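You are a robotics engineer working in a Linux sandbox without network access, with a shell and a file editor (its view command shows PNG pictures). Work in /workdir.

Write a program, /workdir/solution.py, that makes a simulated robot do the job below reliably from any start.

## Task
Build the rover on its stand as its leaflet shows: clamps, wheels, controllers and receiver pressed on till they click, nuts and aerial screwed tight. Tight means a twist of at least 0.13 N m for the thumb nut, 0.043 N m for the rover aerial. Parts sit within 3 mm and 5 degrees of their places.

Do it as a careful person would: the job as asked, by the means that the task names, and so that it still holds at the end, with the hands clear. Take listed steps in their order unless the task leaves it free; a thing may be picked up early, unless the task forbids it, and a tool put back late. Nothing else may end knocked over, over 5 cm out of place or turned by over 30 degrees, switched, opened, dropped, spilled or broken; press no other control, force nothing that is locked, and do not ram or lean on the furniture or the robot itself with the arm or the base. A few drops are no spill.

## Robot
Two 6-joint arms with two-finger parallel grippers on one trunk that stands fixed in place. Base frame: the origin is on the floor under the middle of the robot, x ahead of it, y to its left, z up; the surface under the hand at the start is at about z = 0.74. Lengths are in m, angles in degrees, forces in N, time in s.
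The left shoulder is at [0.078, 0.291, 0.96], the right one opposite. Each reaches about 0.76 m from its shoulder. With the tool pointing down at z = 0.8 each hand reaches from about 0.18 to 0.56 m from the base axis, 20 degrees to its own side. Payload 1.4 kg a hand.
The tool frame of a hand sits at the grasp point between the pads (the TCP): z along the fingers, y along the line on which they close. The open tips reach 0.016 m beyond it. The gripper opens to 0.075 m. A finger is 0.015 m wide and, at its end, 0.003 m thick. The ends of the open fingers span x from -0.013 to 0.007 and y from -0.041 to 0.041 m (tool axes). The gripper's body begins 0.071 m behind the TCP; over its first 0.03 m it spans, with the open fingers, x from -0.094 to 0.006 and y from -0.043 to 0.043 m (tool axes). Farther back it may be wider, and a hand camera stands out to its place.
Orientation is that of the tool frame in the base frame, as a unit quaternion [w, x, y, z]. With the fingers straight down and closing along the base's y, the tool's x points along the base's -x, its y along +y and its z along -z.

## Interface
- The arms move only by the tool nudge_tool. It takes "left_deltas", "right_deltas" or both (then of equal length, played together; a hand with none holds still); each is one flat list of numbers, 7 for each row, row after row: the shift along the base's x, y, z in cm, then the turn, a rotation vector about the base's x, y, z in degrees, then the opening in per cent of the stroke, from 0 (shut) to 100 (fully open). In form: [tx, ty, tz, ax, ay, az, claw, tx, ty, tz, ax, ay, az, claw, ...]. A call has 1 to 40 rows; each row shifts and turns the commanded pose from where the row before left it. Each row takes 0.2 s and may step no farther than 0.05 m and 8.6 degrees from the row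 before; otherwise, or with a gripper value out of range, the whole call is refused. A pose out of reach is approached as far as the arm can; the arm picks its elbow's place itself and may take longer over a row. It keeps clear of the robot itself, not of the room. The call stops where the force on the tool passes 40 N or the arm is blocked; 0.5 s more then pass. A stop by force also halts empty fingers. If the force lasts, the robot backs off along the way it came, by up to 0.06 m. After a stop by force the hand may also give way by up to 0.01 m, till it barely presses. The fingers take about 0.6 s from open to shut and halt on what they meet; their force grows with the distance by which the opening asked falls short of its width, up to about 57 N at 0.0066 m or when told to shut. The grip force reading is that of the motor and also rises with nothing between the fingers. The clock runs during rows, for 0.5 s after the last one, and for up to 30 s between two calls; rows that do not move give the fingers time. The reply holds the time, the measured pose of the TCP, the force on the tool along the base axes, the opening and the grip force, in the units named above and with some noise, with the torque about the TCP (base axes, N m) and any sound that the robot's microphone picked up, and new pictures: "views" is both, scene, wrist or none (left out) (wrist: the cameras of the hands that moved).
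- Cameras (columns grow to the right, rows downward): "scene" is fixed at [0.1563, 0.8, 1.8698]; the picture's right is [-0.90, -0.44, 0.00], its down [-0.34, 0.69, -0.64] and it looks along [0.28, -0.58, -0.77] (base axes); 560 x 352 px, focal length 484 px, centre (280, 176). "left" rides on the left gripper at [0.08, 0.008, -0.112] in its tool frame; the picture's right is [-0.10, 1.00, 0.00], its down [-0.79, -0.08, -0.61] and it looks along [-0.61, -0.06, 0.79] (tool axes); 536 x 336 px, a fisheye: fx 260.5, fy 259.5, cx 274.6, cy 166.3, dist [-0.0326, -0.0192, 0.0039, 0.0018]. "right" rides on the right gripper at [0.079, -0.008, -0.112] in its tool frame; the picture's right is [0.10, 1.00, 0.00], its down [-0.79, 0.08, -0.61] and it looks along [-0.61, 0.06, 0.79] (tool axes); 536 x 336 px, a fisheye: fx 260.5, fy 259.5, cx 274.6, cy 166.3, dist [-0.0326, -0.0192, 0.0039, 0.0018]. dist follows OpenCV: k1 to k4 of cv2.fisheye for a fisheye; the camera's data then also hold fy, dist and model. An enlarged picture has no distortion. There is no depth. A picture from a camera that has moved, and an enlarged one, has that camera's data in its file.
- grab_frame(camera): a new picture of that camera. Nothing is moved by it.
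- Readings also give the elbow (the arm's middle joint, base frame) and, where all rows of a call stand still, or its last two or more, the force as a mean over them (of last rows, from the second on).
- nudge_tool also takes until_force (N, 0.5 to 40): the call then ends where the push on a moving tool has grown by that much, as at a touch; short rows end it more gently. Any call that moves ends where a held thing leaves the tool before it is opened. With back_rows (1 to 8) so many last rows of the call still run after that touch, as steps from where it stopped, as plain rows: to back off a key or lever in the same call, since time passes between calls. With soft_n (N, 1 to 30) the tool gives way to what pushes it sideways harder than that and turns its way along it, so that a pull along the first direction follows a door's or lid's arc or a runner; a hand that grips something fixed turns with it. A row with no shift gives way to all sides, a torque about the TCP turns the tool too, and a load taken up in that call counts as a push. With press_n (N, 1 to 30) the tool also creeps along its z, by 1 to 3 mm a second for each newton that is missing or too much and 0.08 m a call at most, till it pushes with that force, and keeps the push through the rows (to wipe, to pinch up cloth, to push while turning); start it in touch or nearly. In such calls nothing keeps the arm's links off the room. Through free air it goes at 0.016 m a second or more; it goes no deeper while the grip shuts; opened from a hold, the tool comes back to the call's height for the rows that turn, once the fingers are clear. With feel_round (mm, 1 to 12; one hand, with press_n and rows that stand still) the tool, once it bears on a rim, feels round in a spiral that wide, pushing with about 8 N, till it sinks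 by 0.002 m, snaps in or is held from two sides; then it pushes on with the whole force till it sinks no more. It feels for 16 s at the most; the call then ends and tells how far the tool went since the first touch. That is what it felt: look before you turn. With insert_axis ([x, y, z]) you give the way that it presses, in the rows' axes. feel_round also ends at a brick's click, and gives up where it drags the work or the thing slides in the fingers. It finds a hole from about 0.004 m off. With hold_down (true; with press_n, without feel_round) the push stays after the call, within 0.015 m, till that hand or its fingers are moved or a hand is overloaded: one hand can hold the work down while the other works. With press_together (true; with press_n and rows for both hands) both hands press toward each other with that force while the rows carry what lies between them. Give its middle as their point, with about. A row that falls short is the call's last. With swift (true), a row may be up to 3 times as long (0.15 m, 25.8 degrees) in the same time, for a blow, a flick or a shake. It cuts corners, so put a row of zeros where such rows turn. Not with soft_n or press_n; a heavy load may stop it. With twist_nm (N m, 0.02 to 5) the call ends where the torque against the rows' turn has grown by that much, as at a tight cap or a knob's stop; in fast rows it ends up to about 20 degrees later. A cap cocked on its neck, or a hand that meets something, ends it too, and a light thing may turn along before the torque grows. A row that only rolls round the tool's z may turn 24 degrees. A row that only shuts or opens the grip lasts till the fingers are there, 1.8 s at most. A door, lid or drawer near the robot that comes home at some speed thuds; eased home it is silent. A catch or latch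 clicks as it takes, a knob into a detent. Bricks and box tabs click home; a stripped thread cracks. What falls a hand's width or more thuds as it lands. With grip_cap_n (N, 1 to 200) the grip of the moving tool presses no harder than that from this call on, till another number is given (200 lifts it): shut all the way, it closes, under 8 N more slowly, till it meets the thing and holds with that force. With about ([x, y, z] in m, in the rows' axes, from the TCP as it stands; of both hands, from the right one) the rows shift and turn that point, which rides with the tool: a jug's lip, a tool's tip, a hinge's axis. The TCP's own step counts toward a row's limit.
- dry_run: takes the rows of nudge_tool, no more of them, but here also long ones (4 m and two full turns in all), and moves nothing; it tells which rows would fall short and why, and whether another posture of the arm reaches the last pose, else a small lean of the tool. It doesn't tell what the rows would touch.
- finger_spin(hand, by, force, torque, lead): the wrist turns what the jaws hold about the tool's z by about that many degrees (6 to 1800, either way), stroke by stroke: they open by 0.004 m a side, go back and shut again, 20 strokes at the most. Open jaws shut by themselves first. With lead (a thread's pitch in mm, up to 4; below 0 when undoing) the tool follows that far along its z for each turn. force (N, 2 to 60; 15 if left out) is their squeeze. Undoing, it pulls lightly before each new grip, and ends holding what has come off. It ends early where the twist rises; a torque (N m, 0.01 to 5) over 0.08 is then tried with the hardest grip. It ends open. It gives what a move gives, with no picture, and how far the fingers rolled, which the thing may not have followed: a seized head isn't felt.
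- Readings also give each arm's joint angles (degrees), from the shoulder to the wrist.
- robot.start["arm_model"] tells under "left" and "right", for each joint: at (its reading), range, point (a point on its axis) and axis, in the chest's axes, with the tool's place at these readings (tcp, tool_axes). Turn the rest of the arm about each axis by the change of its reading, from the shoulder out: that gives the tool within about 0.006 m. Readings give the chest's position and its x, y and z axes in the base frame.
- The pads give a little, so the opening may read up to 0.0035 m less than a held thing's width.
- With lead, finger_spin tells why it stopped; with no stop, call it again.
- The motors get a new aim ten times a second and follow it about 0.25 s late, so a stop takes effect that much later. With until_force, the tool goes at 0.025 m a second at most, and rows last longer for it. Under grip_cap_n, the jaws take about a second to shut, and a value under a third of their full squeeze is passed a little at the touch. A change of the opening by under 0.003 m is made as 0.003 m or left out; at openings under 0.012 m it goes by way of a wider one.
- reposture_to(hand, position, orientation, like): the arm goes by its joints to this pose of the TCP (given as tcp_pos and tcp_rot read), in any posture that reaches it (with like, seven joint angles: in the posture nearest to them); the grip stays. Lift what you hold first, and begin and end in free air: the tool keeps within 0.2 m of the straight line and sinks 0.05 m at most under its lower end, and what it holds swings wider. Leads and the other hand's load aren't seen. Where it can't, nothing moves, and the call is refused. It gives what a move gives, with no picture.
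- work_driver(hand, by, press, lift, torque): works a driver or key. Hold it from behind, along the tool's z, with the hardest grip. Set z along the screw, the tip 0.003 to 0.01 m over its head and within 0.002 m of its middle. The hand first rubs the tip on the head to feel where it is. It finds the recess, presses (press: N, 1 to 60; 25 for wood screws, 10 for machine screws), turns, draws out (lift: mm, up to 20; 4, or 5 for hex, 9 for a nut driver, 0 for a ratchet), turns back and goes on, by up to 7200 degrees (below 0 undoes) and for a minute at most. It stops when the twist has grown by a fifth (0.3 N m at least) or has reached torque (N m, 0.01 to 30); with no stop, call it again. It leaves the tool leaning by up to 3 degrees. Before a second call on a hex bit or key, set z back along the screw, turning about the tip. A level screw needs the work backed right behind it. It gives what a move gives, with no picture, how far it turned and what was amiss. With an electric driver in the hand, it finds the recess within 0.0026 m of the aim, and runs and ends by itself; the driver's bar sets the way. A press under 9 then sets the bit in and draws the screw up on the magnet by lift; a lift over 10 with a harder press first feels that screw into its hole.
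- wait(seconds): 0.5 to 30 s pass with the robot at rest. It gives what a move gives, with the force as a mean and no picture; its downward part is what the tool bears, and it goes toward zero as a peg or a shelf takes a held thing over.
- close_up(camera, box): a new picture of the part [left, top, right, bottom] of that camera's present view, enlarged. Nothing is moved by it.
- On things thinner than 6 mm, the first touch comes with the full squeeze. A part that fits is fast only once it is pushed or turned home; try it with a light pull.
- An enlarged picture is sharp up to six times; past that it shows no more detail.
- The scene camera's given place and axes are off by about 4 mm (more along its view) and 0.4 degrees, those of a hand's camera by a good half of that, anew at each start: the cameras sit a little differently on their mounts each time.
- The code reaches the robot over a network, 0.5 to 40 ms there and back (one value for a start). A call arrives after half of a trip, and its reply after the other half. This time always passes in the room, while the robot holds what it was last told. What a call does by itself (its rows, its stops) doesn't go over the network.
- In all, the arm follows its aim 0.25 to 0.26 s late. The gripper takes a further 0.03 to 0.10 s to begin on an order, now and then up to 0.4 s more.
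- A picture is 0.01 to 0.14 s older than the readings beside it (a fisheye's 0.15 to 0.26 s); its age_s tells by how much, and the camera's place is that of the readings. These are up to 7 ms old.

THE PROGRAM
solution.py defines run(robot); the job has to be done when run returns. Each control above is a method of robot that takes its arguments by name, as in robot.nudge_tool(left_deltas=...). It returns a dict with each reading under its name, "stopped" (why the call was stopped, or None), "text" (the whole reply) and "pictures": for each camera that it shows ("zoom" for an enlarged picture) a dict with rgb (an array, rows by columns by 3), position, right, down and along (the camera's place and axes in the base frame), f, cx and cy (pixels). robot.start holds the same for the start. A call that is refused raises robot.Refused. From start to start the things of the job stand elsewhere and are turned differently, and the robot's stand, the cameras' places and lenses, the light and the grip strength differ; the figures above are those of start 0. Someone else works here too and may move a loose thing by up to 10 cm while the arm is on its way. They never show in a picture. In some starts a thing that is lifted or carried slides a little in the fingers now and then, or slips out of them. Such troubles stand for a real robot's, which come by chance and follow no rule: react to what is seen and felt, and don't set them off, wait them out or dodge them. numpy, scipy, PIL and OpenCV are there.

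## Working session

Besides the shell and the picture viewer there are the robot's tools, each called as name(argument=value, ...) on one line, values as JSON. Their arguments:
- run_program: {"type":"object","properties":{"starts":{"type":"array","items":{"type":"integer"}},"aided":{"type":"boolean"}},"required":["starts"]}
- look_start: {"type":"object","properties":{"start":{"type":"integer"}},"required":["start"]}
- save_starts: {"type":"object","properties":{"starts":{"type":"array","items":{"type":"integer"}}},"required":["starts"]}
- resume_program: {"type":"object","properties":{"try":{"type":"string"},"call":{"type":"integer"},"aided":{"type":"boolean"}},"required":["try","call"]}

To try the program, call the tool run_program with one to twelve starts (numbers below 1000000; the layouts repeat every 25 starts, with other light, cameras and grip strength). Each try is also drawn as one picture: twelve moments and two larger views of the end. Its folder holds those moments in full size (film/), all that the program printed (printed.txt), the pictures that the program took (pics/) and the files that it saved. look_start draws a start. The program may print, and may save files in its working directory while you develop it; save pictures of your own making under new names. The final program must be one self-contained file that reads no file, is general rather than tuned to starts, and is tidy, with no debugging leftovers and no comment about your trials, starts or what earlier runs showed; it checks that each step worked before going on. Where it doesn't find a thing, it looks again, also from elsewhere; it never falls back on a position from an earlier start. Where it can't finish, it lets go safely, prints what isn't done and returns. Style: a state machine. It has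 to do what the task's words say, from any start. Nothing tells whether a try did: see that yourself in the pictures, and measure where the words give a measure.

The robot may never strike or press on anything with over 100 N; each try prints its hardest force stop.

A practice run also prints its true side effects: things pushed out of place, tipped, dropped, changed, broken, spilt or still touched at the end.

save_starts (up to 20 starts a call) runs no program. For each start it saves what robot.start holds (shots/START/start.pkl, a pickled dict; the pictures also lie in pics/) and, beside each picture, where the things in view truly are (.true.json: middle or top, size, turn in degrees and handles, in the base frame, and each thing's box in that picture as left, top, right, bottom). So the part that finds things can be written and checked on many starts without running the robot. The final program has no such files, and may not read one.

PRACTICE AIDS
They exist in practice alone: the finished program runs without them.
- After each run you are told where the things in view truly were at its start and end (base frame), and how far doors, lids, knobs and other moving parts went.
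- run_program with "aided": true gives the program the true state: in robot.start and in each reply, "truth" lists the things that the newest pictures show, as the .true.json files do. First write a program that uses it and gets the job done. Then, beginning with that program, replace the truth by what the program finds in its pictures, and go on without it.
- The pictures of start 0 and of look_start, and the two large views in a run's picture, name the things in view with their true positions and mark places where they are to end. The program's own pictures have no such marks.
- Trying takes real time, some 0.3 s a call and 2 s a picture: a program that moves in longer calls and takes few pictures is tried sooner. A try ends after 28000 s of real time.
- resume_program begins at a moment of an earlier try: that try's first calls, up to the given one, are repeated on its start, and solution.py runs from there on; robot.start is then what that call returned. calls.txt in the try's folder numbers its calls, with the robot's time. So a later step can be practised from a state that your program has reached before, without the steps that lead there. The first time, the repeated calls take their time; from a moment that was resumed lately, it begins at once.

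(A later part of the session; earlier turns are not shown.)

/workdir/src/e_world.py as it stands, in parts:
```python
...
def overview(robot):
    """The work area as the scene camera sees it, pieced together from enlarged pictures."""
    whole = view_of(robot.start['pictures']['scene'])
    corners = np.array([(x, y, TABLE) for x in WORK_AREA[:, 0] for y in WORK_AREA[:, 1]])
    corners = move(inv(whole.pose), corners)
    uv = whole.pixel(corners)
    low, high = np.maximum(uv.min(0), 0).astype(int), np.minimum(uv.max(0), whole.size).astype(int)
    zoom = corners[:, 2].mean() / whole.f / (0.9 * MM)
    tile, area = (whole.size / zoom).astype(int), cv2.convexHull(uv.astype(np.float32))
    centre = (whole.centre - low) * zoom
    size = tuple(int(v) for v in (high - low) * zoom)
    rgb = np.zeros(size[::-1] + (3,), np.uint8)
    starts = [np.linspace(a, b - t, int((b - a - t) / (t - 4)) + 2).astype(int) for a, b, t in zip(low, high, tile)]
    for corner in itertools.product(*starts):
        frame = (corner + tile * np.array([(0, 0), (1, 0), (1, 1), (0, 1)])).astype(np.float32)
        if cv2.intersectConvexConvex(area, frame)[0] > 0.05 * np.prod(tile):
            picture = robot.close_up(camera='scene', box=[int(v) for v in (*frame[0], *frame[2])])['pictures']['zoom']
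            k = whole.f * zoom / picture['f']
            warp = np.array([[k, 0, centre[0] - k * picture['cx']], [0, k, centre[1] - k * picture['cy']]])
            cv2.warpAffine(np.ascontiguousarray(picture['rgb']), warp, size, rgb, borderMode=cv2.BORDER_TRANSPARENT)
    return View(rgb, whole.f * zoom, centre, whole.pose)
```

View /tmp/a.png

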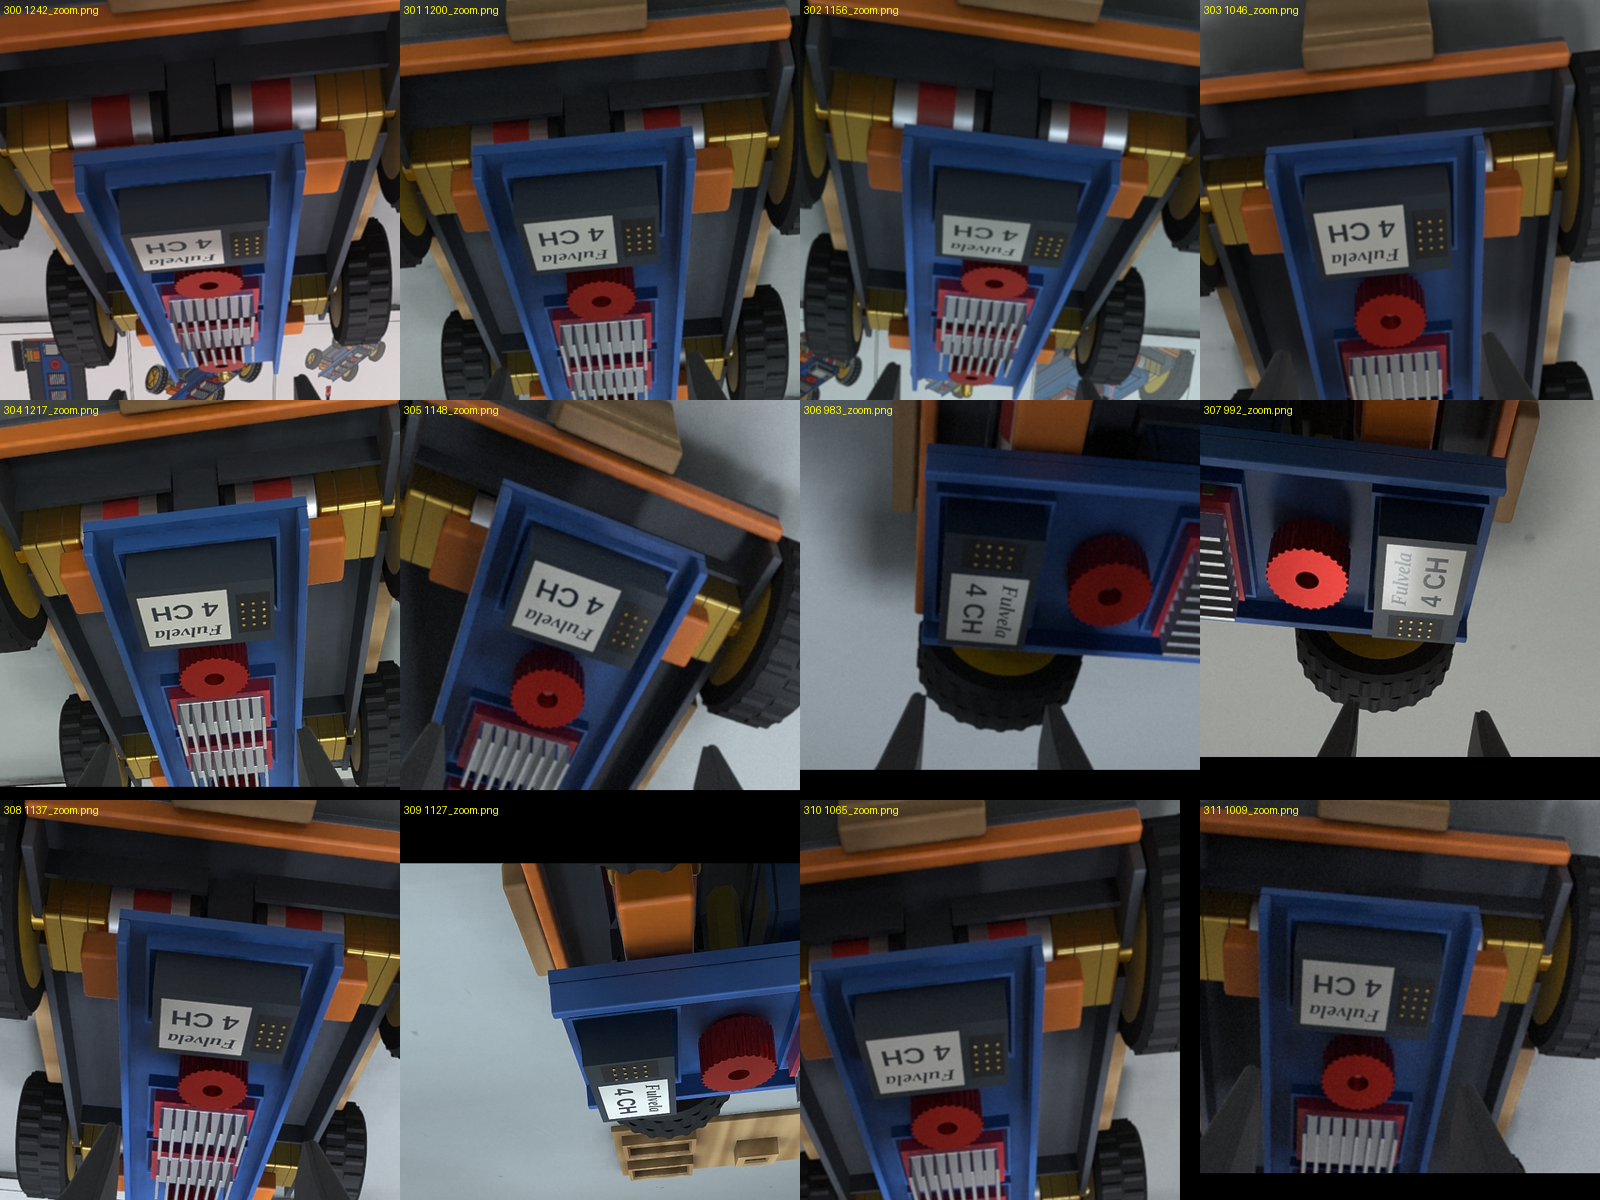

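run_program(starts=[312,313,314,315,316,317,318,319,320,321,322,323])

```text
start 312: the program ran to its end; ended at 699 s after 469 calls; force stops 0; side effects: none; picture: runs/039_start312/film.png
truly, at the start (base frame, m): gear motor middle [0.438, 0.152, 0.75], turned 114.0 degrees; gear motor middle [0.403, -0.222, 0.75], turned 118.0 degrees; gear motor middle [0.543, 0.154, 0.75], turned 85.0 degrees; gear motor middle [0.639, -0.13, 0.75], turned 124.0 degrees; rover battery middle [0.31, 0.352, 0.749], turned -16.0 degrees; rover deck middle [0.376, -0.413, 0.747], turned 20.0 degrees; rover wheel middle [0.481, 0.226, 0.772], turned 114.0 degrees; rover wheel middle [0.532, -0.301, 0.772], turned 93.0 degrees; rover wheel middle [0.481, 0.278, 0.772], turned 114.0 degrees; rover wheel middle [0.52, -0.352, 0.772], turned 93.0 degrees; motor clamp middle [0.771, 0.226, 0.748], turned -82.0 degrees; thumb nut middle [0.334, 0.043, 0.746], turned 150.0 degrees; motor clamp middle [0.409, -0.126, 0.748], turned 168.0 degrees; thumb nut middle [0.561, -0.136, 0.746], turned -35.0 degrees; motor controller middle [0.479, -0.441, 0.748], turned -132.0 degrees; motor controller middle [0.492, -0.161, 0.748], turned 1.0 degrees
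truly, at the end (base frame, m): gear motor middle [0.613, 0.01, 0.783], turned 46.0 degrees; gear motor middle [0.612, -0.059, 0.783], turned 136.0 degrees; gear motor middle [0.489, 0.011, 0.783], turned 45.0 degrees; gear motor middle [0.489, -0.059, 0.783], turned 136.0 degrees; rover battery middle [0.31, 0.352, 0.749], turned -16.0 degrees; rover deck middle [0.376, -0.413, 0.747], turned 20.0 degrees; rover wheel middle [0.481, 0.226, 0.772], turned 114.0 degrees; rover wheel middle [0.532, -0.301, 0.772], turned 93.0 degrees; rover wheel middle [0.481, 0.278, 0.772], turned 114.0 degrees; rover wheel middle [0.52, -0.352, 0.772], turned 93.0 degrees; motor clamp middle [0.613, -0.025, 0.792], turned 89.0 degrees; thumb nut middle [0.334, 0.043, 0.746], turned 150.0 degrees; motor clamp middle [0.467, -0.078, 0.748], turned 167.0 degrees; thumb nut middle [0.561, -0.136, 0.746], turned -35.0 degrees; motor controller middle [0.479, -0.441, 0.748], turned -132.0 degrees; motor controller middle [0.492, -0.161, 0.748], turned 1.0 degrees
The motor is in its place.
The motor is in its place.
The motor is in its place.
The motor is in its place.
The clamp is in its place.
Not done: clamp, wheel, wheel, wheel, wheel, battery, deck, nut, nut, controller, controller, receiver, aerial

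start 313: the program ran to its end; ended at 1926 s after 1105 calls; force stops 0; side effects: none; picture: runs/039_start313/film.png
truly, at the start (base frame, m): gear motor middle [0.342, -0.068, 0.75], turned 101.0 degrees; gear motor middle [0.571, -0.25, 0.75], turned 87.0 degrees; gear motor middle [0.644, -0.025, 0.75], turned 59.0 degrees; gear motor middle [0.432, -0.31, 0.75], turned 88.0 degrees; rover battery middle [0.356, 0.067, 0.749], turned -147.0 degrees; rover deck middle [0.609, -0.597, 0.747], turned 78.0 degrees; rover wheel middle [0.483, 0.134, 0.772], turned 110.0 degrees; rover wheel middle [0.514, -0.393, 0.772], turned 111.0 degrees; rover wheel middle [0.485, 0.186, 0.772], turned 110.0 degrees; rover wheel middle [0.519, -0.445, 0.772], turned 111.0 degrees; motor clamp middle [0.602, 0.222, 0.751], turned 100.0 degrees; thumb nut middle [0.635, 0.043, 0.746], turned 83.0 degrees; motor clamp middle [0.346, -0.367, 0.748], turned 20.0 degrees; thumb nut middle [0.471, -0.233, 0.746], turned -85.0 degrees; motor controller middle [0.732, -0.396, 0.748], turned -107.0 degrees; motor controller middle [0.41, -0.129, 0.748], turned -107.0 degrees
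truly, at the end (base frame, m): gear motor middle [0.487, -0.092, 0.783], turned 95.0 degrees; gear motor middle [0.613, -0.159, 0.783], turned 88.0 degrees; gear motor middle [0.489, -0.161, 0.783], turned -179.0 degrees; gear motor middle [0.611, -0.089, 0.783], turned 1.0 degrees; rover battery middle [0.55, -0.125, 0.782], turned 91.0 degrees; rover deck middle [0.549, -0.125, 0.813], turned -90.0 degrees; rover wheel middle [0.61, -0.06, 0.783], turned -179.0 degrees; rover wheel middle [0.489, -0.19, 0.783], turned 3.0 degrees; rover wheel middle [0.487, -0.063, 0.783], turned -179.0 degrees; rover wheel middle [0.613, -0.187, 0.783], turned 2.0 degrees; motor clamp middle [0.488, -0.126, 0.792], turned 91.0 degrees; thumb nut middle [0.506, -0.126, 0.815], turned 60.0 degrees; motor clamp middle [0.612, -0.124, 0.792], turned 91.0 degrees; thumb nut middle [0.593, -0.124, 0.815], turned -126.0 degrees; motor controller middle [0.533, -0.125, 0.818], turned -90.0 degrees; motor controller middle [0.565, -0.125, 0.818], turned -90.0 degrees
The motor is in its place.
The motor is in its place.
The motor is in its place.
The motor is in its place.
The clamp is in its place.
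The clamp is in its place.
The wheel is in its place.
The wheel is in its place.
The wheel is in its place.
The wheel is in its place.
The battery is in its place.
The deck is in its place.
The nut is in its place.
The nut is in its place.
The controller is in its place.
The controller is in its place.
The receiver is in its place.
The aerial is in its place.
The rover is built.

start 314: the program ran to its end; ended at 2074 s after 1254 calls; force stops 0; side effects: none; picture: runs/039_start314/film.png
truly, at the start (base frame, m): gear motor middle [0.365, 0.114, 0.75], turned 124.0 degrees; gear motor middle [0.392, -0.136, 0.75], turned 114.0 degrees; gear motor middle [0.528, 0.185, 0.75], turned 61.0 degrees; gear motor middle [0.487, -0.094, 0.75], turned 100.0 degrees; rover battery middle [0.394, 0.011, 0.749], turned 163.0 degrees; rover deck middle [0.676, -0.443, 0.747], turned 36.0 degrees; rover wheel middle [0.527, 0.287, 0.772], turned 115.0 degrees; rover wheel middle [0.477, -0.22, 0.772], turned 105.0 degrees; rover wheel middle [0.525, 0.339, 0.772], turned 115.0 degrees; rover wheel middle [0.477, -0.272, 0.772], turned 105.0 degrees; motor clamp middle [0.351, 0.22, 0.748], turned -105.0 degrees; thumb nut middle [0.466, 0.231, 0.746], turned 99.0 degrees; motor clamp middle [0.679, -0.29, 0.748], turned -129.0 degrees; thumb nut middle [0.587, -0.121, 0.746], turned 31.0 degrees; motor controller middle [0.412, -0.068, 0.748], turned 88.0 degrees; motor controller middle [0.612, -0.061, 0.748], turned 150.0 degrees
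truly, at the end (base frame, m): gear motor middle [0.612, 0.061, 0.783], turned 90.0 degrees; gear motor middle [0.613, -0.009, 0.783], turned 90.0 degrees; gear motor middle [0.488, 0.06, 0.783], turned -91.0 degrees; gear motor middle [0.489, -0.009, 0.783], turned 91.0 degrees; rover battery middle [0.551, 0.026, 0.782], turned -90.0 degrees; rover deck middle [0.55, 0.026, 0.813], turned -89.0 degrees; rover wheel middle [0.612, 0.089, 0.783], turned 2.0 degrees; rover wheel middle [0.613, -0.037, 0.783], turned 1.0 degrees; rover wheel middle [0.488, 0.089, 0.783], turned 176.0 degrees; rover wheel middle [0.489, -0.038, 0.783], turned 1.0 degrees; motor clamp middle [0.613, 0.026, 0.793], turned 90.0 degrees; thumb nut middle [0.594, 0.026, 0.815], turned 23.0 degrees; motor clamp middle [0.488, 0.025, 0.792], turned 91.0 degrees; thumb nut middle [0.507, 0.025, 0.815], turned 65.0 degrees; motor controller middle [0.566, 0.026, 0.818], turned 91.0 degrees; motor controller middle [0.534, 0.026, 0.818], turned 90.0 degrees
The motor is in its place.
The motor is in its place.
Setback: the left arm stopped in row 4 (left hand): the held thing left the tool; the commanded pose is now the measured one
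The motor is in its place.
The motor is in its place.
The clamp is in its place.
Setback: the clamp does not go into its seat
The clamp is in its place.
The wheel is in its place.
The wheel is in its place.
The wheel is in its place.
The wheel is in its place.
The battery is in its place.
The deck is in its place.
The nut is in its place.
The nut is in its place.
The controller is in its place.
The controller is in its place.
The receiver is in its place.
The aerial is in its place.
The rover is built.

start 315: the program ran to its end; ended at 1828 s after 1096 calls; force stops 0; side effects: none; picture: runs/039_start315/film.png
truly, at the start (base frame, m): gear motor middle [0.47, 0.085, 0.75], turned 71.0 degrees; gear motor middle [0.457, -0.29, 0.75], turned 90.0 degrees; gear motor middle [0.616, 0.064, 0.75], turned 65.0 degrees; gear motor middle [0.553, -0.249, 0.75], turned 68.0 degrees; rover battery middle [0.37, 0.017, 0.749], turned -28.0 degrees; rover deck middle [0.382, -0.438, 0.747], turned 137.0 degrees; rover wheel middle [0.527, 0.187, 0.772], turned 111.0 degrees; rover wheel middle [0.56, -0.355, 0.772], turned 107.0 degrees; rover wheel middle [0.529, 0.239, 0.772], turned 111.0 degrees; rover wheel middle [0.561, -0.407, 0.772], turned 107.0 degrees; motor clamp middle [0.644, 0.125, 0.748], turned -179.0 degrees; thumb nut middle [0.445, 0.404, 0.746], turned 44.0 degrees; motor clamp middle [0.375, -0.122, 0.748], turned -5.0 degrees; thumb nut middle [0.62, -0.183, 0.746], turned 131.0 degrees; motor controller middle [0.384, -0.296, 0.748], turned -148.0 degrees; motor controller middle [0.689, -0.215, 0.748], turned -89.0 degrees
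truly, at the end (base frame, m): gear motor middle [0.489, -0.04, 0.783], turned 88.0 degrees; gear motor middle [0.613, -0.039, 0.783], turned 0.0 degrees; gear motor middle [0.489, -0.11, 0.783], turned -180.0 degrees; gear motor middle [0.613, -0.109, 0.783], turned 92.0 degrees; rover battery middle [0.551, -0.075, 0.782], turned -90.0 degrees; rover deck middle [0.551, -0.075, 0.813], turned -91.0 degrees; rover wheel middle [0.613, -0.011, 0.783], turned 179.0 degrees; rover wheel middle [0.489, -0.138, 0.783], turned 3.0 degrees; rover wheel middle [0.489, -0.011, 0.783], turned 174.0 degrees; rover wheel middle [0.613, -0.137, 0.783], turned 1.0 degrees; motor clamp middle [0.613, -0.074, 0.792], turned 90.0 degrees; thumb nut middle [0.507, -0.075, 0.815], turned -90.0 degrees; motor clamp middle [0.489, -0.075, 0.792], turned 90.0 degrees; thumb nut middle [0.594, -0.074, 0.815], turned 168.0 degrees; motor controller middle [0.567, -0.075, 0.818], turned -90.0 degrees; motor controller middle [0.535, -0.074, 0.818], turned -91.0 degrees
The motor is in its place.
The motor is in its place.
The motor is in its place.
The motor is in its place.
The clamp is in its place.
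The clamp is in its place.
The wheel is in its place.
The wheel is in its place.
The wheel is in its place.
The wheel is in its place.
The battery is in its place.
The deck is in its place.
The nut is in its place.
The nut is in its place.
The controller is in its place.
The controller is in its place.
The receiver is in its place.
The aerial is in its place.
The rover is built.

start 316: the program ran to its end; ended at 1971 s after 1123 calls; force stops 0; side effects: none; picture: runs/039_start316/film.png
truly, at the start (base frame, m): gear motor middle [0.488, -0.019, 0.75], turned 86.0 degrees; gear motor middle [0.395, -0.32, 0.75], turned 103.0 degrees; gear motor middle [0.594, -0.058, 0.75], turned 125.0 degrees; gear motor middle [0.493, -0.378, 0.75], turned 89.0 degrees; rover battery middle [0.601, -0.251, 0.749], turned 9.0 degrees; rover deck middle [0.567, -0.665, 0.747], turned 22.0 degrees; rover wheel middle [0.498, 0.087, 0.772], turned 121.0 degrees; rover wheel middle [0.494, -0.447, 0.772], turned 101.0 degrees; rover wheel middle [0.491, 0.139, 0.772], turned 121.0 degrees; rover wheel middle [0.491, -0.499, 0.772], turned 101.0 degrees; motor clamp middle [0.328, -0.077, 0.748], turned -8.0 degrees; thumb nut middle [0.365, 0.257, 0.746], turned 91.0 degrees; motor clamp middle [0.641, -0.342, 0.748], turned -38.0 degrees; thumb nut middle [0.394, -0.214, 0.746], turned 70.0 degrees; motor controller middle [0.458, -0.272, 0.748], turned -140.0 degrees; motor controller middle [0.534, -0.283, 0.748], turned 105.0 degrees
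truly, at the end (base frame, m): gear motor middle [0.612, -0.139, 0.783], turned 92.0 degrees; gear motor middle [0.612, -0.208, 0.783], turned 89.0 degrees; gear motor middle [0.488, -0.21, 0.783], turned -179.0 degrees; gear motor middle [0.488, -0.14, 0.783], turned -89.0 degrees; rover battery middle [0.55, -0.174, 0.782], turned -89.0 degrees; rover deck middle [0.55, -0.175, 0.813], turned -89.0 degrees; rover wheel middle [0.611, -0.111, 0.783], turned -180.0 degrees; rover wheel middle [0.612, -0.237, 0.783], turned 2.0 degrees; rover wheel middle [0.488, -0.112, 0.783], turned -180.0 degrees; rover wheel middle [0.489, -0.239, 0.783], turned 2.0 degrees; motor clamp middle [0.488, -0.175, 0.792], turned 90.0 degrees; thumb nut middle [0.507, -0.175, 0.815], turned -19.0 degrees; motor clamp middle [0.612, -0.174, 0.792], turned 88.0 degrees; thumb nut middle [0.594, -0.174, 0.815], turned -4.0 degrees; motor controller middle [0.534, -0.175, 0.818], turned -90.0 degrees; motor controller middle [0.566, -0.175, 0.818], turned 91.0 degrees
The motor is in its place.
The motor is in its place.
The motor is in its place.
The motor is in its place.
The clamp is in its place.
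The clamp is in its place.
The wheel is in its place.
The wheel is in its place.
The wheel is in its place.
The wheel is in its place.
The battery is in its place.
The deck is in its place.
The nut is in its place.
The nut is in its place.
The controller is in its place.
The controller is in its place.
The receiver is in its place.
The aerial is in its place.
The rover is built.

start 317: the program ran to its end; ended at 2019 s after 1151 calls; force stops 0; side effects: none; picture: runs/039_start317/film.png
truly, at the start (base frame, m): gear motor middle [0.405, 0.046, 0.75], turned 71.0 degrees; gear motor middle [0.483, -0.242, 0.75], turned 91.0 degrees; gear motor middle [0.548, 0.034, 0.75], turned 125.0 degrees; gear motor middle [0.528, -0.292, 0.75], turned 70.0 degrees; rover battery middle [0.628, 0.281, 0.749], turned -164.0 degrees; rover deck middle [0.56, -0.605, 0.747], turned -26.0 degrees; rover wheel middle [0.49, 0.143, 0.772], turned 113.0 degrees; rover wheel middle [0.482, -0.378, 0.772], turned 105.0 degrees; rover wheel middle [0.49, 0.195, 0.772], turned 113.0 degrees; rover wheel middle [0.481, -0.43, 0.772], turned 105.0 degrees; motor clamp middle [0.372, -0.175, 0.748], turned 175.0 degrees; thumb nut middle [0.409, 0.216, 0.746], turned -155.0 degrees; motor clamp middle [0.628, -0.387, 0.752], turned 165.0 degrees; thumb nut middle [0.587, -0.298, 0.746], turned -7.0 degrees; motor controller middle [0.5, -0.056, 0.748], turned -115.0 degrees; motor controller middle [0.637, -0.231, 0.748], turned 169.0 degrees
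truly, at the end (base frame, m): gear motor middle [0.487, -0.091, 0.783], turned 93.0 degrees; gear motor middle [0.489, -0.161, 0.783], turned 90.0 degrees; gear motor middle [0.611, -0.089, 0.783], turned 92.0 degrees; gear motor middle [0.613, -0.158, 0.783], turned 90.0 degrees; rover battery middle [0.55, -0.125, 0.782], turned 91.0 degrees; rover deck middle [0.549, -0.126, 0.813], turned -89.0 degrees; rover wheel middle [0.611, -0.06, 0.783], turned -179.0 degrees; rover wheel middle [0.49, -0.19, 0.783], turned -180.0 degrees; rover wheel middle [0.487, -0.063, 0.783], turned -179.0 degrees; rover wheel middle [0.614, -0.186, 0.783], turned 180.0 degrees; motor clamp middle [0.488, -0.126, 0.792], turned 92.0 degrees; thumb nut middle [0.507, -0.126, 0.815], turned 148.0 degrees; motor clamp middle [0.612, -0.124, 0.792], turned 91.0 degrees; thumb nut middle [0.594, -0.124, 0.815], turned 23.0 degrees; motor controller middle [0.565, -0.125, 0.818], turned -89.0 degrees; motor controller middle [0.533, -0.126, 0.818], turned -90.0 degrees
The motor is in its place.
The motor is in its place.
The motor is in its place.
The motor is in its place.
The clamp is in its place.
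The clamp is in its place.
The wheel is in its place.
The wheel is in its place.
The wheel is in its place.
The wheel is in its place.
The battery is in its place.
The deck is in its place.
The nut is in its place.
The nut is in its place.
The controller is in its place.
The controller is in its place.
Setback: the receiver sits badly in the fingers
The receiver is in its place.
The aerial is in its place.
The rover is built.

start 318: the program ran to its end; ended at 1783 s after 1060 calls; force stops 0; side effects: none; picture: runs/039_start318/film.png
truly, at the start (base frame, m): gear motor middle [0.403, 0.03, 0.75], turned 95.0 degrees; gear motor middle [0.391, -0.177, 0.75], turned 82.0 degrees; gear motor middle [0.49, 0.097, 0.75], turned 58.0 degrees; gear motor middle [0.495, -0.182, 0.75], turned 57.0 degrees; rover battery middle [0.581, 0.087, 0.749], turned 172.0 degrees; rover deck middle [0.729, -0.501, 0.747], turned -118.0 degrees; rover wheel middle [0.492, 0.207, 0.772], turned 111.0 degrees; rover wheel middle [0.451, -0.343, 0.772], turned 114.0 degrees; rover wheel middle [0.494, 0.259, 0.772], turned 111.0 degrees; rover wheel middle [0.459, -0.394, 0.772], turned 114.0 degrees; motor clamp middle [0.702, 0.263, 0.748], turned 21.0 degrees; thumb nut middle [0.669, 0.323, 0.746], turned 60.0 degrees; motor clamp middle [0.583, -0.184, 0.748], turned -108.0 degrees; thumb nut middle [0.264, -0.169, 0.746], turned -8.0 degrees; motor controller middle [0.474, 0.015, 0.748], turned 0.0 degrees; motor controller middle [0.647, -0.283, 0.748], turned 89.0 degrees
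truly, at the end (base frame, m): gear motor middle [0.613, -0.04, 0.783], turned 86.0 degrees; gear motor middle [0.488, -0.11, 0.783], turned 94.0 degrees; gear motor middle [0.488, -0.04, 0.783], turned 87.0 degrees; gear motor middle [0.612, -0.11, 0.783], turned 94.0 degrees; rover battery middle [0.55, -0.075, 0.782], turned 90.0 degrees; rover deck middle [0.551, -0.074, 0.813], turned -90.0 degrees; rover wheel middle [0.612, -0.012, 0.783], turned 180.0 degrees; rover wheel middle [0.488, -0.139, 0.783], turned 16.0 degrees; rover wheel middle [0.488, -0.012, 0.783], turned -180.0 degrees; rover wheel middle [0.613, -0.138, 0.783], turned 1.0 degrees; motor clamp middle [0.488, -0.075, 0.792], turned 88.0 degrees; thumb nut middle [0.507, -0.075, 0.815], turned -29.0 degrees; motor clamp middle [0.612, -0.075, 0.792], turned 90.0 degrees; thumb nut middle [0.594, -0.075, 0.815], turned 93.0 degrees; motor controller middle [0.499, -0.036, 0.748], turned 0.0 degrees; motor controller middle [0.567, -0.074, 0.818], turned 90.0 degrees
The motor is in its place.
The motor is in its place.
The motor is in its place.
The motor is in its place.
The clamp is in its place.
The clamp is in its place.
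The wheel is in its place.
The wheel is in its place.
The wheel is in its place.
The wheel is in its place.
The battery is in its place.
The deck is in its place.
The nut is in its place.
The nut is in its place.
The controller is in its place.
Not done: controller, receiver, aerial

start 319: the program ran to its end; ended at 2025 s after 1188 calls; force stops 0; side effects: none; picture: runs/039_start319/film.png
truly, at the start (base frame, m): gear motor middle [0.405, -0.067, 0.75], turned 86.0 degrees; gear motor middle [0.344, -0.22, 0.75], turned 85.0 degrees; gear motor middle [0.558, 0.015, 0.75], turned 108.0 degrees; gear motor middle [0.439, -0.275, 0.75], turned 54.0 degrees; rover battery middle [0.654, -0.071, 0.749], turned -82.0 degrees; rover deck middle [0.519, -0.66, 0.747], turned 53.0 degrees; rover wheel middle [0.506, 0.097, 0.772], turned 115.0 degrees; rover wheel middle [0.503, -0.451, 0.772], turned 107.0 degrees; rover wheel middle [0.505, 0.149, 0.772], turned 115.0 degrees; rover wheel middle [0.504, -0.503, 0.772], turned 107.0 degrees; motor clamp middle [0.385, 0.087, 0.748], turned -130.0 degrees; thumb nut middle [0.497, -0.072, 0.746], turned 51.0 degrees; motor clamp middle [0.73, -0.463, 0.748], turned -103.0 degrees; thumb nut middle [0.541, -0.332, 0.746], turned 38.0 degrees; motor controller middle [0.315, -0.454, 0.748], turned -130.0 degrees; motor controller middle [0.656, -0.342, 0.748], turned -143.0 degrees
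truly, at the end (base frame, m): gear motor middle [0.613, -0.141, 0.783], turned 90.0 degrees; gear motor middle [0.489, -0.139, 0.783], turned -90.0 degrees; gear motor middle [0.488, -0.208, 0.783], turned -91.0 degrees; gear motor middle [0.612, -0.21, 0.783], turned 88.0 degrees; rover battery middle [0.55, -0.175, 0.782], turned -91.0 degrees; rover deck middle [0.549, -0.175, 0.813], turned -90.0 degrees; rover wheel middle [0.613, -0.112, 0.783], turned 0.0 degrees; rover wheel middle [0.612, -0.239, 0.783], turned 178.0 degrees; rover wheel middle [0.489, -0.11, 0.783], turned 179.0 degrees; rover wheel middle [0.487, -0.237, 0.783], turned 179.0 degrees; motor clamp middle [0.612, -0.176, 0.792], turned 90.0 degrees; thumb nut middle [0.507, -0.174, 0.815], turned -44.0 degrees; motor clamp middle [0.488, -0.174, 0.792], turned 89.0 degrees; thumb nut middle [0.594, -0.176, 0.815], turned 8.0 degrees; motor controller middle [0.565, -0.175, 0.818], turned -90.0 degrees; motor controller middle [0.533, -0.175, 0.818], turned -90.0 degrees
The motor is in its place.
The motor is in its place.
The motor is in its place.
The motor is in its place.
The clamp is in its place.
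The clamp is in its place.
The wheel is in its place.
The wheel is in its place.
The wheel is in its place.
The wheel is in its place.
The battery is in its place.
The deck is in its place.
The nut is in its place.
The nut is in its place.
The controller is in its place.
The controller is in its place.
The receiver is in its place.
The aerial is in its place.
The rover is built.

start 320: the program ran to its end; ended at 2044 s after 1184 calls; force stops 0; side effects: none; picture: runs/039_start320/film.png
truly, at the start (base frame, m): gear motor middle [0.462, 0.112, 0.75], turned 72.0 degrees; gear motor middle [0.455, -0.192, 0.75], turned 88.0 degrees; gear motor middle [0.573, 0.097, 0.75], turned 102.0 degrees; gear motor middle [0.61, -0.229, 0.75], turned 74.0 degrees; rover battery middle [0.386, -0.094, 0.749], turned 5.0 degrees; rover deck middle [0.404, -0.54, 0.747], turned 48.0 degrees; rover wheel middle [0.489, 0.19, 0.772], turned 119.0 degrees; rover wheel middle [0.46, -0.356, 0.772], turned 114.0 degrees; rover wheel middle [0.483, 0.241, 0.772], turned 119.0 degrees; rover wheel middle [0.468, -0.407, 0.772], turned 114.0 degrees; motor clamp middle [0.651, 0.032, 0.748], turned -61.0 degrees; thumb nut middle [0.315, 0.026, 0.746], turned -8.0 degrees; motor clamp middle [0.687, -0.42, 0.748], turned 164.0 degrees; thumb nut middle [0.516, -0.211, 0.746], turned -89.0 degrees; motor controller middle [0.473, 0.041, 0.748], turned -9.0 degrees; motor controller middle [0.581, 0.035, 0.748], turned 85.0 degrees
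truly, at the end (base frame, m): gear motor middle [0.611, -0.039, 0.783], turned 91.0 degrees; gear motor middle [0.488, -0.111, 0.783], turned 92.0 degrees; gear motor middle [0.487, -0.041, 0.783], turned 91.0 degrees; gear motor middle [0.612, -0.108, 0.783], turned 92.0 degrees; rover battery middle [0.55, -0.075, 0.782], turned -89.0 degrees; rover deck middle [0.551, -0.076, 0.813], turned -89.0 degrees; rover wheel middle [0.61, -0.01, 0.783], turned -180.0 degrees; rover wheel middle [0.489, -0.14, 0.783], turned -179.0 degrees; rover wheel middle [0.487, -0.013, 0.783], turned -179.0 degrees; rover wheel middle [0.613, -0.136, 0.783], turned 2.0 degrees; motor clamp middle [0.488, -0.076, 0.792], turned 91.0 degrees; thumb nut middle [0.506, -0.076, 0.815], turned -128.0 degrees; motor clamp middle [0.612, -0.074, 0.792], turned 89.0 degrees; thumb nut middle [0.593, -0.074, 0.815], turned -21.0 degrees; motor controller middle [0.535, -0.076, 0.818], turned -89.0 degrees; motor controller middle [0.567, -0.075, 0.818], turned 90.0 degrees
The motor is in its place.
The motor is in its place.
The motor is in its place.
The motor is in its place.
The clamp is in its place.
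The clamp is in its place.
The wheel is in its place.
The wheel is in its place.
The wheel is in its place.
The wheel is in its place.
The battery is in its place.
The deck is in its place.
The nut is in its place.
The nut is in its place.
The controller is in its place.
The controller is in its place.
The receiver is in its place.
The aerial is in its place.
The rover is built.

start 321: the program ran to its end; ended at 1978 s after 1195 calls; force stops 0; side effects: none; picture: runs/039_start321/film.png
truly, at the start (base frame, m): gear motor middle [0.449, 0.112, 0.75], turned 52.0 degrees; gear motor middle [0.586, -0.199, 0.75], turned 115.0 degrees; gear motor middle [0.53, 0.099, 0.75], turned 122.0 degrees; gear motor middle [0.505, -0.134, 0.75], turned 55.0 degrees; rover battery middle [0.373, 0.072, 0.749], turned 29.0 degrees; rover deck middle [0.492, -0.5, 0.747], turned -128.0 degrees; rover wheel middle [0.478, 0.254, 0.772], turned 116.0 degrees; rover wheel middle [0.474, -0.274, 0.772], turned 102.0 degrees; rover wheel middle [0.475, 0.306, 0.772], turned 116.0 degrees; rover wheel middle [0.471, -0.326, 0.772], turned 102.0 degrees; motor clamp middle [0.656, 0.144, 0.748], turned 74.0 degrees; thumb nut middle [0.466, 0.167, 0.746], turned 6.0 degrees; motor clamp middle [0.628, -0.295, 0.751], turned -29.0 degrees; thumb nut middle [0.372, -0.119, 0.746], turned 70.0 degrees; motor controller middle [0.591, -0.134, 0.748], turned -108.0 degrees; motor controller middle [0.603, 0.058, 0.748], turned -8.0 degrees
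truly, at the end (base frame, m): gear motor middle [0.488, 0.01, 0.783], turned 90.0 degrees; gear motor middle [0.488, -0.06, 0.783], turned 90.0 degrees; gear motor middle [0.613, 0.01, 0.783], turned 90.0 degrees; gear motor middle [0.612, -0.059, 0.783], turned 90.0 degrees; rover battery middle [0.551, -0.025, 0.782], turned -90.0 degrees; rover deck middle [0.55, -0.025, 0.813], turned -90.0 degrees; rover wheel middle [0.613, 0.039, 0.783], turned 180.0 degrees; rover wheel middle [0.612, -0.088, 0.783], turned 0.0 degrees; rover wheel middle [0.488, 0.038, 0.783], turned 180.0 degrees; rover wheel middle [0.488, -0.088, 0.783], turned 1.0 degrees; motor clamp middle [0.489, -0.024, 0.792], turned 89.0 degrees; thumb nut middle [0.507, -0.025, 0.815], turned -81.0 degrees; motor clamp middle [0.613, -0.025, 0.792], turned 91.0 degrees; thumb nut middle [0.594, -0.025, 0.815], turned -6.0 degrees; motor controller middle [0.534, -0.025, 0.818], turned -90.0 degrees; motor controller middle [0.566, -0.025, 0.818], turned 90.0 degrees
The motor is in its place.
The motor is in its place.
The motor is in its place.
The motor is in its place.
The clamp is in its place.
The clamp is in its place.
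The wheel is in its place.
The wheel is in its place.
The wheel is in its place.
The wheel is in its place.
The battery is in its place.
The deck is in its place.
The nut is in its place.
The nut is in its place.
The controller is in its place.
The controller is in its place.
The receiver is in its place.
The aerial is in its place.
The rover is built.

start 322: the program ran to its end; ended at 1708 s after 993 calls; force stops 0; side effects: none; picture: runs/039_start322/film.png
truly, at the start (base frame, m): gear motor middle [0.409, -0.027, 0.75], turned 79.0 degrees; gear motor middle [0.555, -0.315, 0.75], turned 130.0 degrees; gear motor middle [0.506, 0.012, 0.75], turned 82.0 degrees; gear motor middle [0.464, -0.342, 0.75], turned 104.0 degrees; rover battery middle [0.334, -0.103, 0.749], turned -161.0 degrees; rover deck middle [0.388, -0.576, 0.747], turned -97.0 degrees; rover wheel middle [0.479, 0.098, 0.772], turned 112.0 degrees; rover wheel middle [0.469, -0.433, 0.772], turned 107.0 degrees; rover wheel middle [0.48, 0.15, 0.772], turned 112.0 degrees; rover wheel middle [0.47, -0.485, 0.772], turned 107.0 degrees; motor clamp middle [0.607, -0.002, 0.748], turned -136.0 degrees; thumb nut middle [0.378, 0.219, 0.746], turned -92.0 degrees; motor clamp middle [0.334, -0.213, 0.748], turned -54.0 degrees; thumb nut middle [0.377, -0.658, 0.746], turned 65.0 degrees; motor controller middle [0.211, -0.427, 0.748], turned -112.0 degrees; motor controller middle [0.354, -0.314, 0.748], turned 118.0 degrees
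truly, at the end (base frame, m): gear motor middle [0.562, -0.14, 0.783], turned 92.0 degrees; gear motor middle [0.438, -0.139, 0.783], turned -90.0 degrees; gear motor middle [0.438, -0.21, 0.783], turned -92.0 degrees; gear motor middle [0.562, -0.21, 0.783], turned 89.0 degrees; rover battery middle [0.5, -0.175, 0.782], turned 90.0 degrees; rover deck middle [0.5, -0.176, 0.813], turned -90.0 degrees; rover wheel middle [0.562, -0.112, 0.783], turned 180.0 degrees; rover wheel middle [0.562, -0.238, 0.783], turned 1.0 degrees; rover wheel middle [0.438, -0.111, 0.783], turned 178.0 degrees; rover wheel middle [0.438, -0.238, 0.783], turned 175.0 degrees; motor clamp middle [0.438, -0.175, 0.792], turned 90.0 degrees; thumb nut middle [0.457, -0.175, 0.815], turned -112.0 degrees; motor clamp middle [0.562, -0.175, 0.792], turned 90.0 degrees; thumb nut middle [0.544, -0.175, 0.815], turned 169.0 degrees; motor controller middle [0.484, -0.176, 0.818], turned -91.0 degrees; motor controller middle [0.516, -0.176, 0.818], turned 90.0 degrees
The motor is in its place.
The motor is in its place.
The motor is in its place.
The motor is in its place.
The clamp is in its place.
The clamp is in its place.
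The wheel is in its place.
The wheel is in its place.
The wheel is in its place.
The wheel is in its place.
The battery is in its place.
The deck is in its place.
The nut is in its place.
The nut is in its place.
The controller is in its place.
Setback: the right arm fell short
Setback: the right arm fell short
Setback: the right arm fell short
Setback: the right arm fell short
The controller is in its place.
The receiver is in its place.
The aerial is in its place.
The rover is built.

start 323: the program ran to its end; ended at 2118 s after 1211 calls; force stops 0; side effects: none; picture: runs/039_start323/film.png
truly, at the start (base frame, m): gear motor middle [0.485, 0.077, 0.75], turned 101.0 degrees; gear motor middle [0.483, -0.162, 0.75], turned 77.0 degrees; gear motor middle [0.533, 0.154, 0.75], turned 79.0 degrees; gear motor middle [0.638, -0.204, 0.75], turned 115.0 degrees; rover battery middle [0.319, 0.248, 0.749], turned -119.0 degrees; rover deck middle [0.481, -0.416, 0.747], turned 85.0 degrees; rover wheel middle [0.522, 0.237, 0.772], turned 118.0 degrees; rover wheel middle [0.53, -0.276, 0.772], turned 101.0 degrees; rover wheel middle [0.517, 0.289, 0.772], turned 118.0 degrees; rover wheel middle [0.526, -0.328, 0.772], turned 101.0 degrees; motor clamp middle [0.586, 0.101, 0.748], turned 90.0 degrees; thumb nut middle [0.365, -0.022, 0.746], turned -133.0 degrees; motor clamp middle [0.401, -0.236, 0.748], turned 22.0 degrees; motor controller middle [0.641, 0.047, 0.748], turned -98.0 degrees; motor controller middle [0.547, -0.148, 0.748], turned 110.0 degrees; rover receiver middle [0.29, 0.143, 0.747], turned -21.0 degrees
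truly, at the end (base frame, m): gear motor middle [0.611, 0.012, 0.783], turned 94.0 degrees; gear motor middle [0.613, -0.058, 0.783], turned 88.0 degrees; gear motor middle [0.487, 0.009, 0.783], turned 94.0 degrees; gear motor middle [0.488, -0.061, 0.783], turned 88.0 degrees; rover battery middle [0.55, -0.024, 0.782], turned 91.0 degrees; rover deck middle [0.549, -0.025, 0.813], turned -88.0 degrees; rover wheel middle [0.61, 0.04, 0.783], turned -180.0 degrees; rover wheel middle [0.613, -0.087, 0.783], turned 8.0 degrees; rover wheel middle [0.487, 0.037, 0.783], turned -180.0 degrees; rover wheel middle [0.489, -0.089, 0.783], turned 161.0 degrees; motor clamp middle [0.488, -0.026, 0.792], turned 91.0 degrees; thumb nut middle [0.506, -0.026, 0.815], turned 144.0 degrees; motor clamp middle [0.612, -0.024, 0.792], turned 91.0 degrees; thumb nut middle [0.593, -0.024, 0.815], turned -3.0 degrees; motor controller middle [0.533, -0.026, 0.818], turned -88.0 degrees; motor controller middle [0.565, -0.025, 0.818], turned 92.0 degrees
The motor is in its place.
The motor is in its place.
The motor is in its place.
The motor is in its place.
The clamp is in its place.
Setback: the clamp sits badly in the fingers
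The clamp is in its place.
The wheel is in its place.
The wheel is in its place.
The wheel is in its place.
The wheel is in its place.
The battery is in its place.
The deck is in its place.
The nut is in its place.
The nut is in its place.
The controller is in its place.
The controller is in its place.
The receiver is in its place.
The aerial is in its place.
The rover is built.
```

```bash
cd /workdir; cat > /tmp/sheet.py <<'EOF'
import glob,sys
from PIL import Image,ImageDraw
r=sys.argv[1]; a,b=int(sys.argv[2]),int(sys.argv[3]); cols=int(sys.argv[4]) if len(sys.argv)>4 else 6
fs=sorted(glob.glob(f'/workdir/runs/{r}/pics/*_zoom.png'),key=lambda f:int(f.split('/')[-1].split('_')[0]))
fs=[f for f in fs if a<=int(f.split('/')[-1].split('_')[0])<=b]
S=1600//cols; rows=(len(fs)+cols-1)//cols
sheet=Image.new('RGB',(S*cols,S*rows))
for i,f in enumerate(fs):
    im=Image.open(f).convert('RGB'); im.thumbnail((S,S)); ImageDraw.Draw(im).text((4,4),f.split('/')[-1][:-9],fill=(255,0,255)); sheet.paste(im,(i%cols*S,i//cols*S))
sheet.save(sys.argv[5] if len(sys.argv)>5 else '/tmp/a.png'); print(len(fs))
EOF
ls runs/039_start312/pics | grep png | sed 's/_zoom.png//' | sort -n | tail -70 | tr '\n' ' '; echo; ls runs/039_start318/pics | grep png | sed 's/_zoom.png//' | sort -n | tail -70 | tr '\n' ' '; echo; awk '{print $1,$2,$4}' runs/039_start312/calls.txt | tail -175 | grep -n close_up | awk -F: '{printf "%s | ", $2}' | sed 's/close_up//g'
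```

```text
330 332 333 334 335 336 337 338 339 340 341 343 345 348 351 353 355 357 359 362 367 369 371 373 375 378 383 385 388 391 395 403 405 414 417 422 426 428 437 441 444 457 459 460 461 462 463 464 465 466 467 468 470 472 475 478 480 482 484 487 490 494 496 498 500 502 506 509 512 514 
682 687 690 699 702 708 710 712 724 728 731 736 747 749 751 758 762 765 768 774 776 779 788 798 801 906 910 913 920 922 924 931 941 944 1028 1030 1033 1039 1042 1044 1056 1064 1066 1067 1068 1069 1070 1071 1072 1073 1074 1075 1077 1079 1082 1085 1088 1090 1092 1094 1097 1102 1105 1107 1109 1111 1114 1117 1119 1121 
295 436.4  | 296 436.4  | 297 436.4  | 298 436.4  | 299 436.5  | 300 436.5  | 301 436.5  | 302 436.5  | 303 436.6  | 304 436.6  | 306 440.6  | 308 444.1  | 311 448.0  | 313 450.2  | 315 452.8  | 317 456.5  | 319 459.1  | 321 462.6  | 324 466.2  | 328 476.7  | 330 478.9  | 332 482.3  | 334 484.9  | 336 488.3  | 339 491.6  | 344 496.4  | 346 499.0  | 348 502.1  | 351 513.7  | 355 522.7  | 362 530.6  | 364 537.0  | 372 559.4  | 375 566.8  | 380 573.3  | 384 583.7  | 386 586.0  | 394 593.5  | 398 598.8  | 401 607.4  | 413 625.3  | 415 630.9  | 416 630.9  | 417 631.0  | 418 631.0  | 419 631.0  | 420 631.0  | 421 631.1  | 422 631.1  | 423 631.1  | 424 631.1  | 426 635.0  | 428 638.5  | 431 642.4  | 434 645.4  | 436 648.0  | 438 651.6  | 440 654.3  | 442 657.5  | 445 661.1  | 449 671.7  | 451 673.9  | 453 677.4  | 455 680.1  | 457 683.7  | 461 687.8  | 464 691.1  | 466 693.7  | 468 696.8  | 
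```

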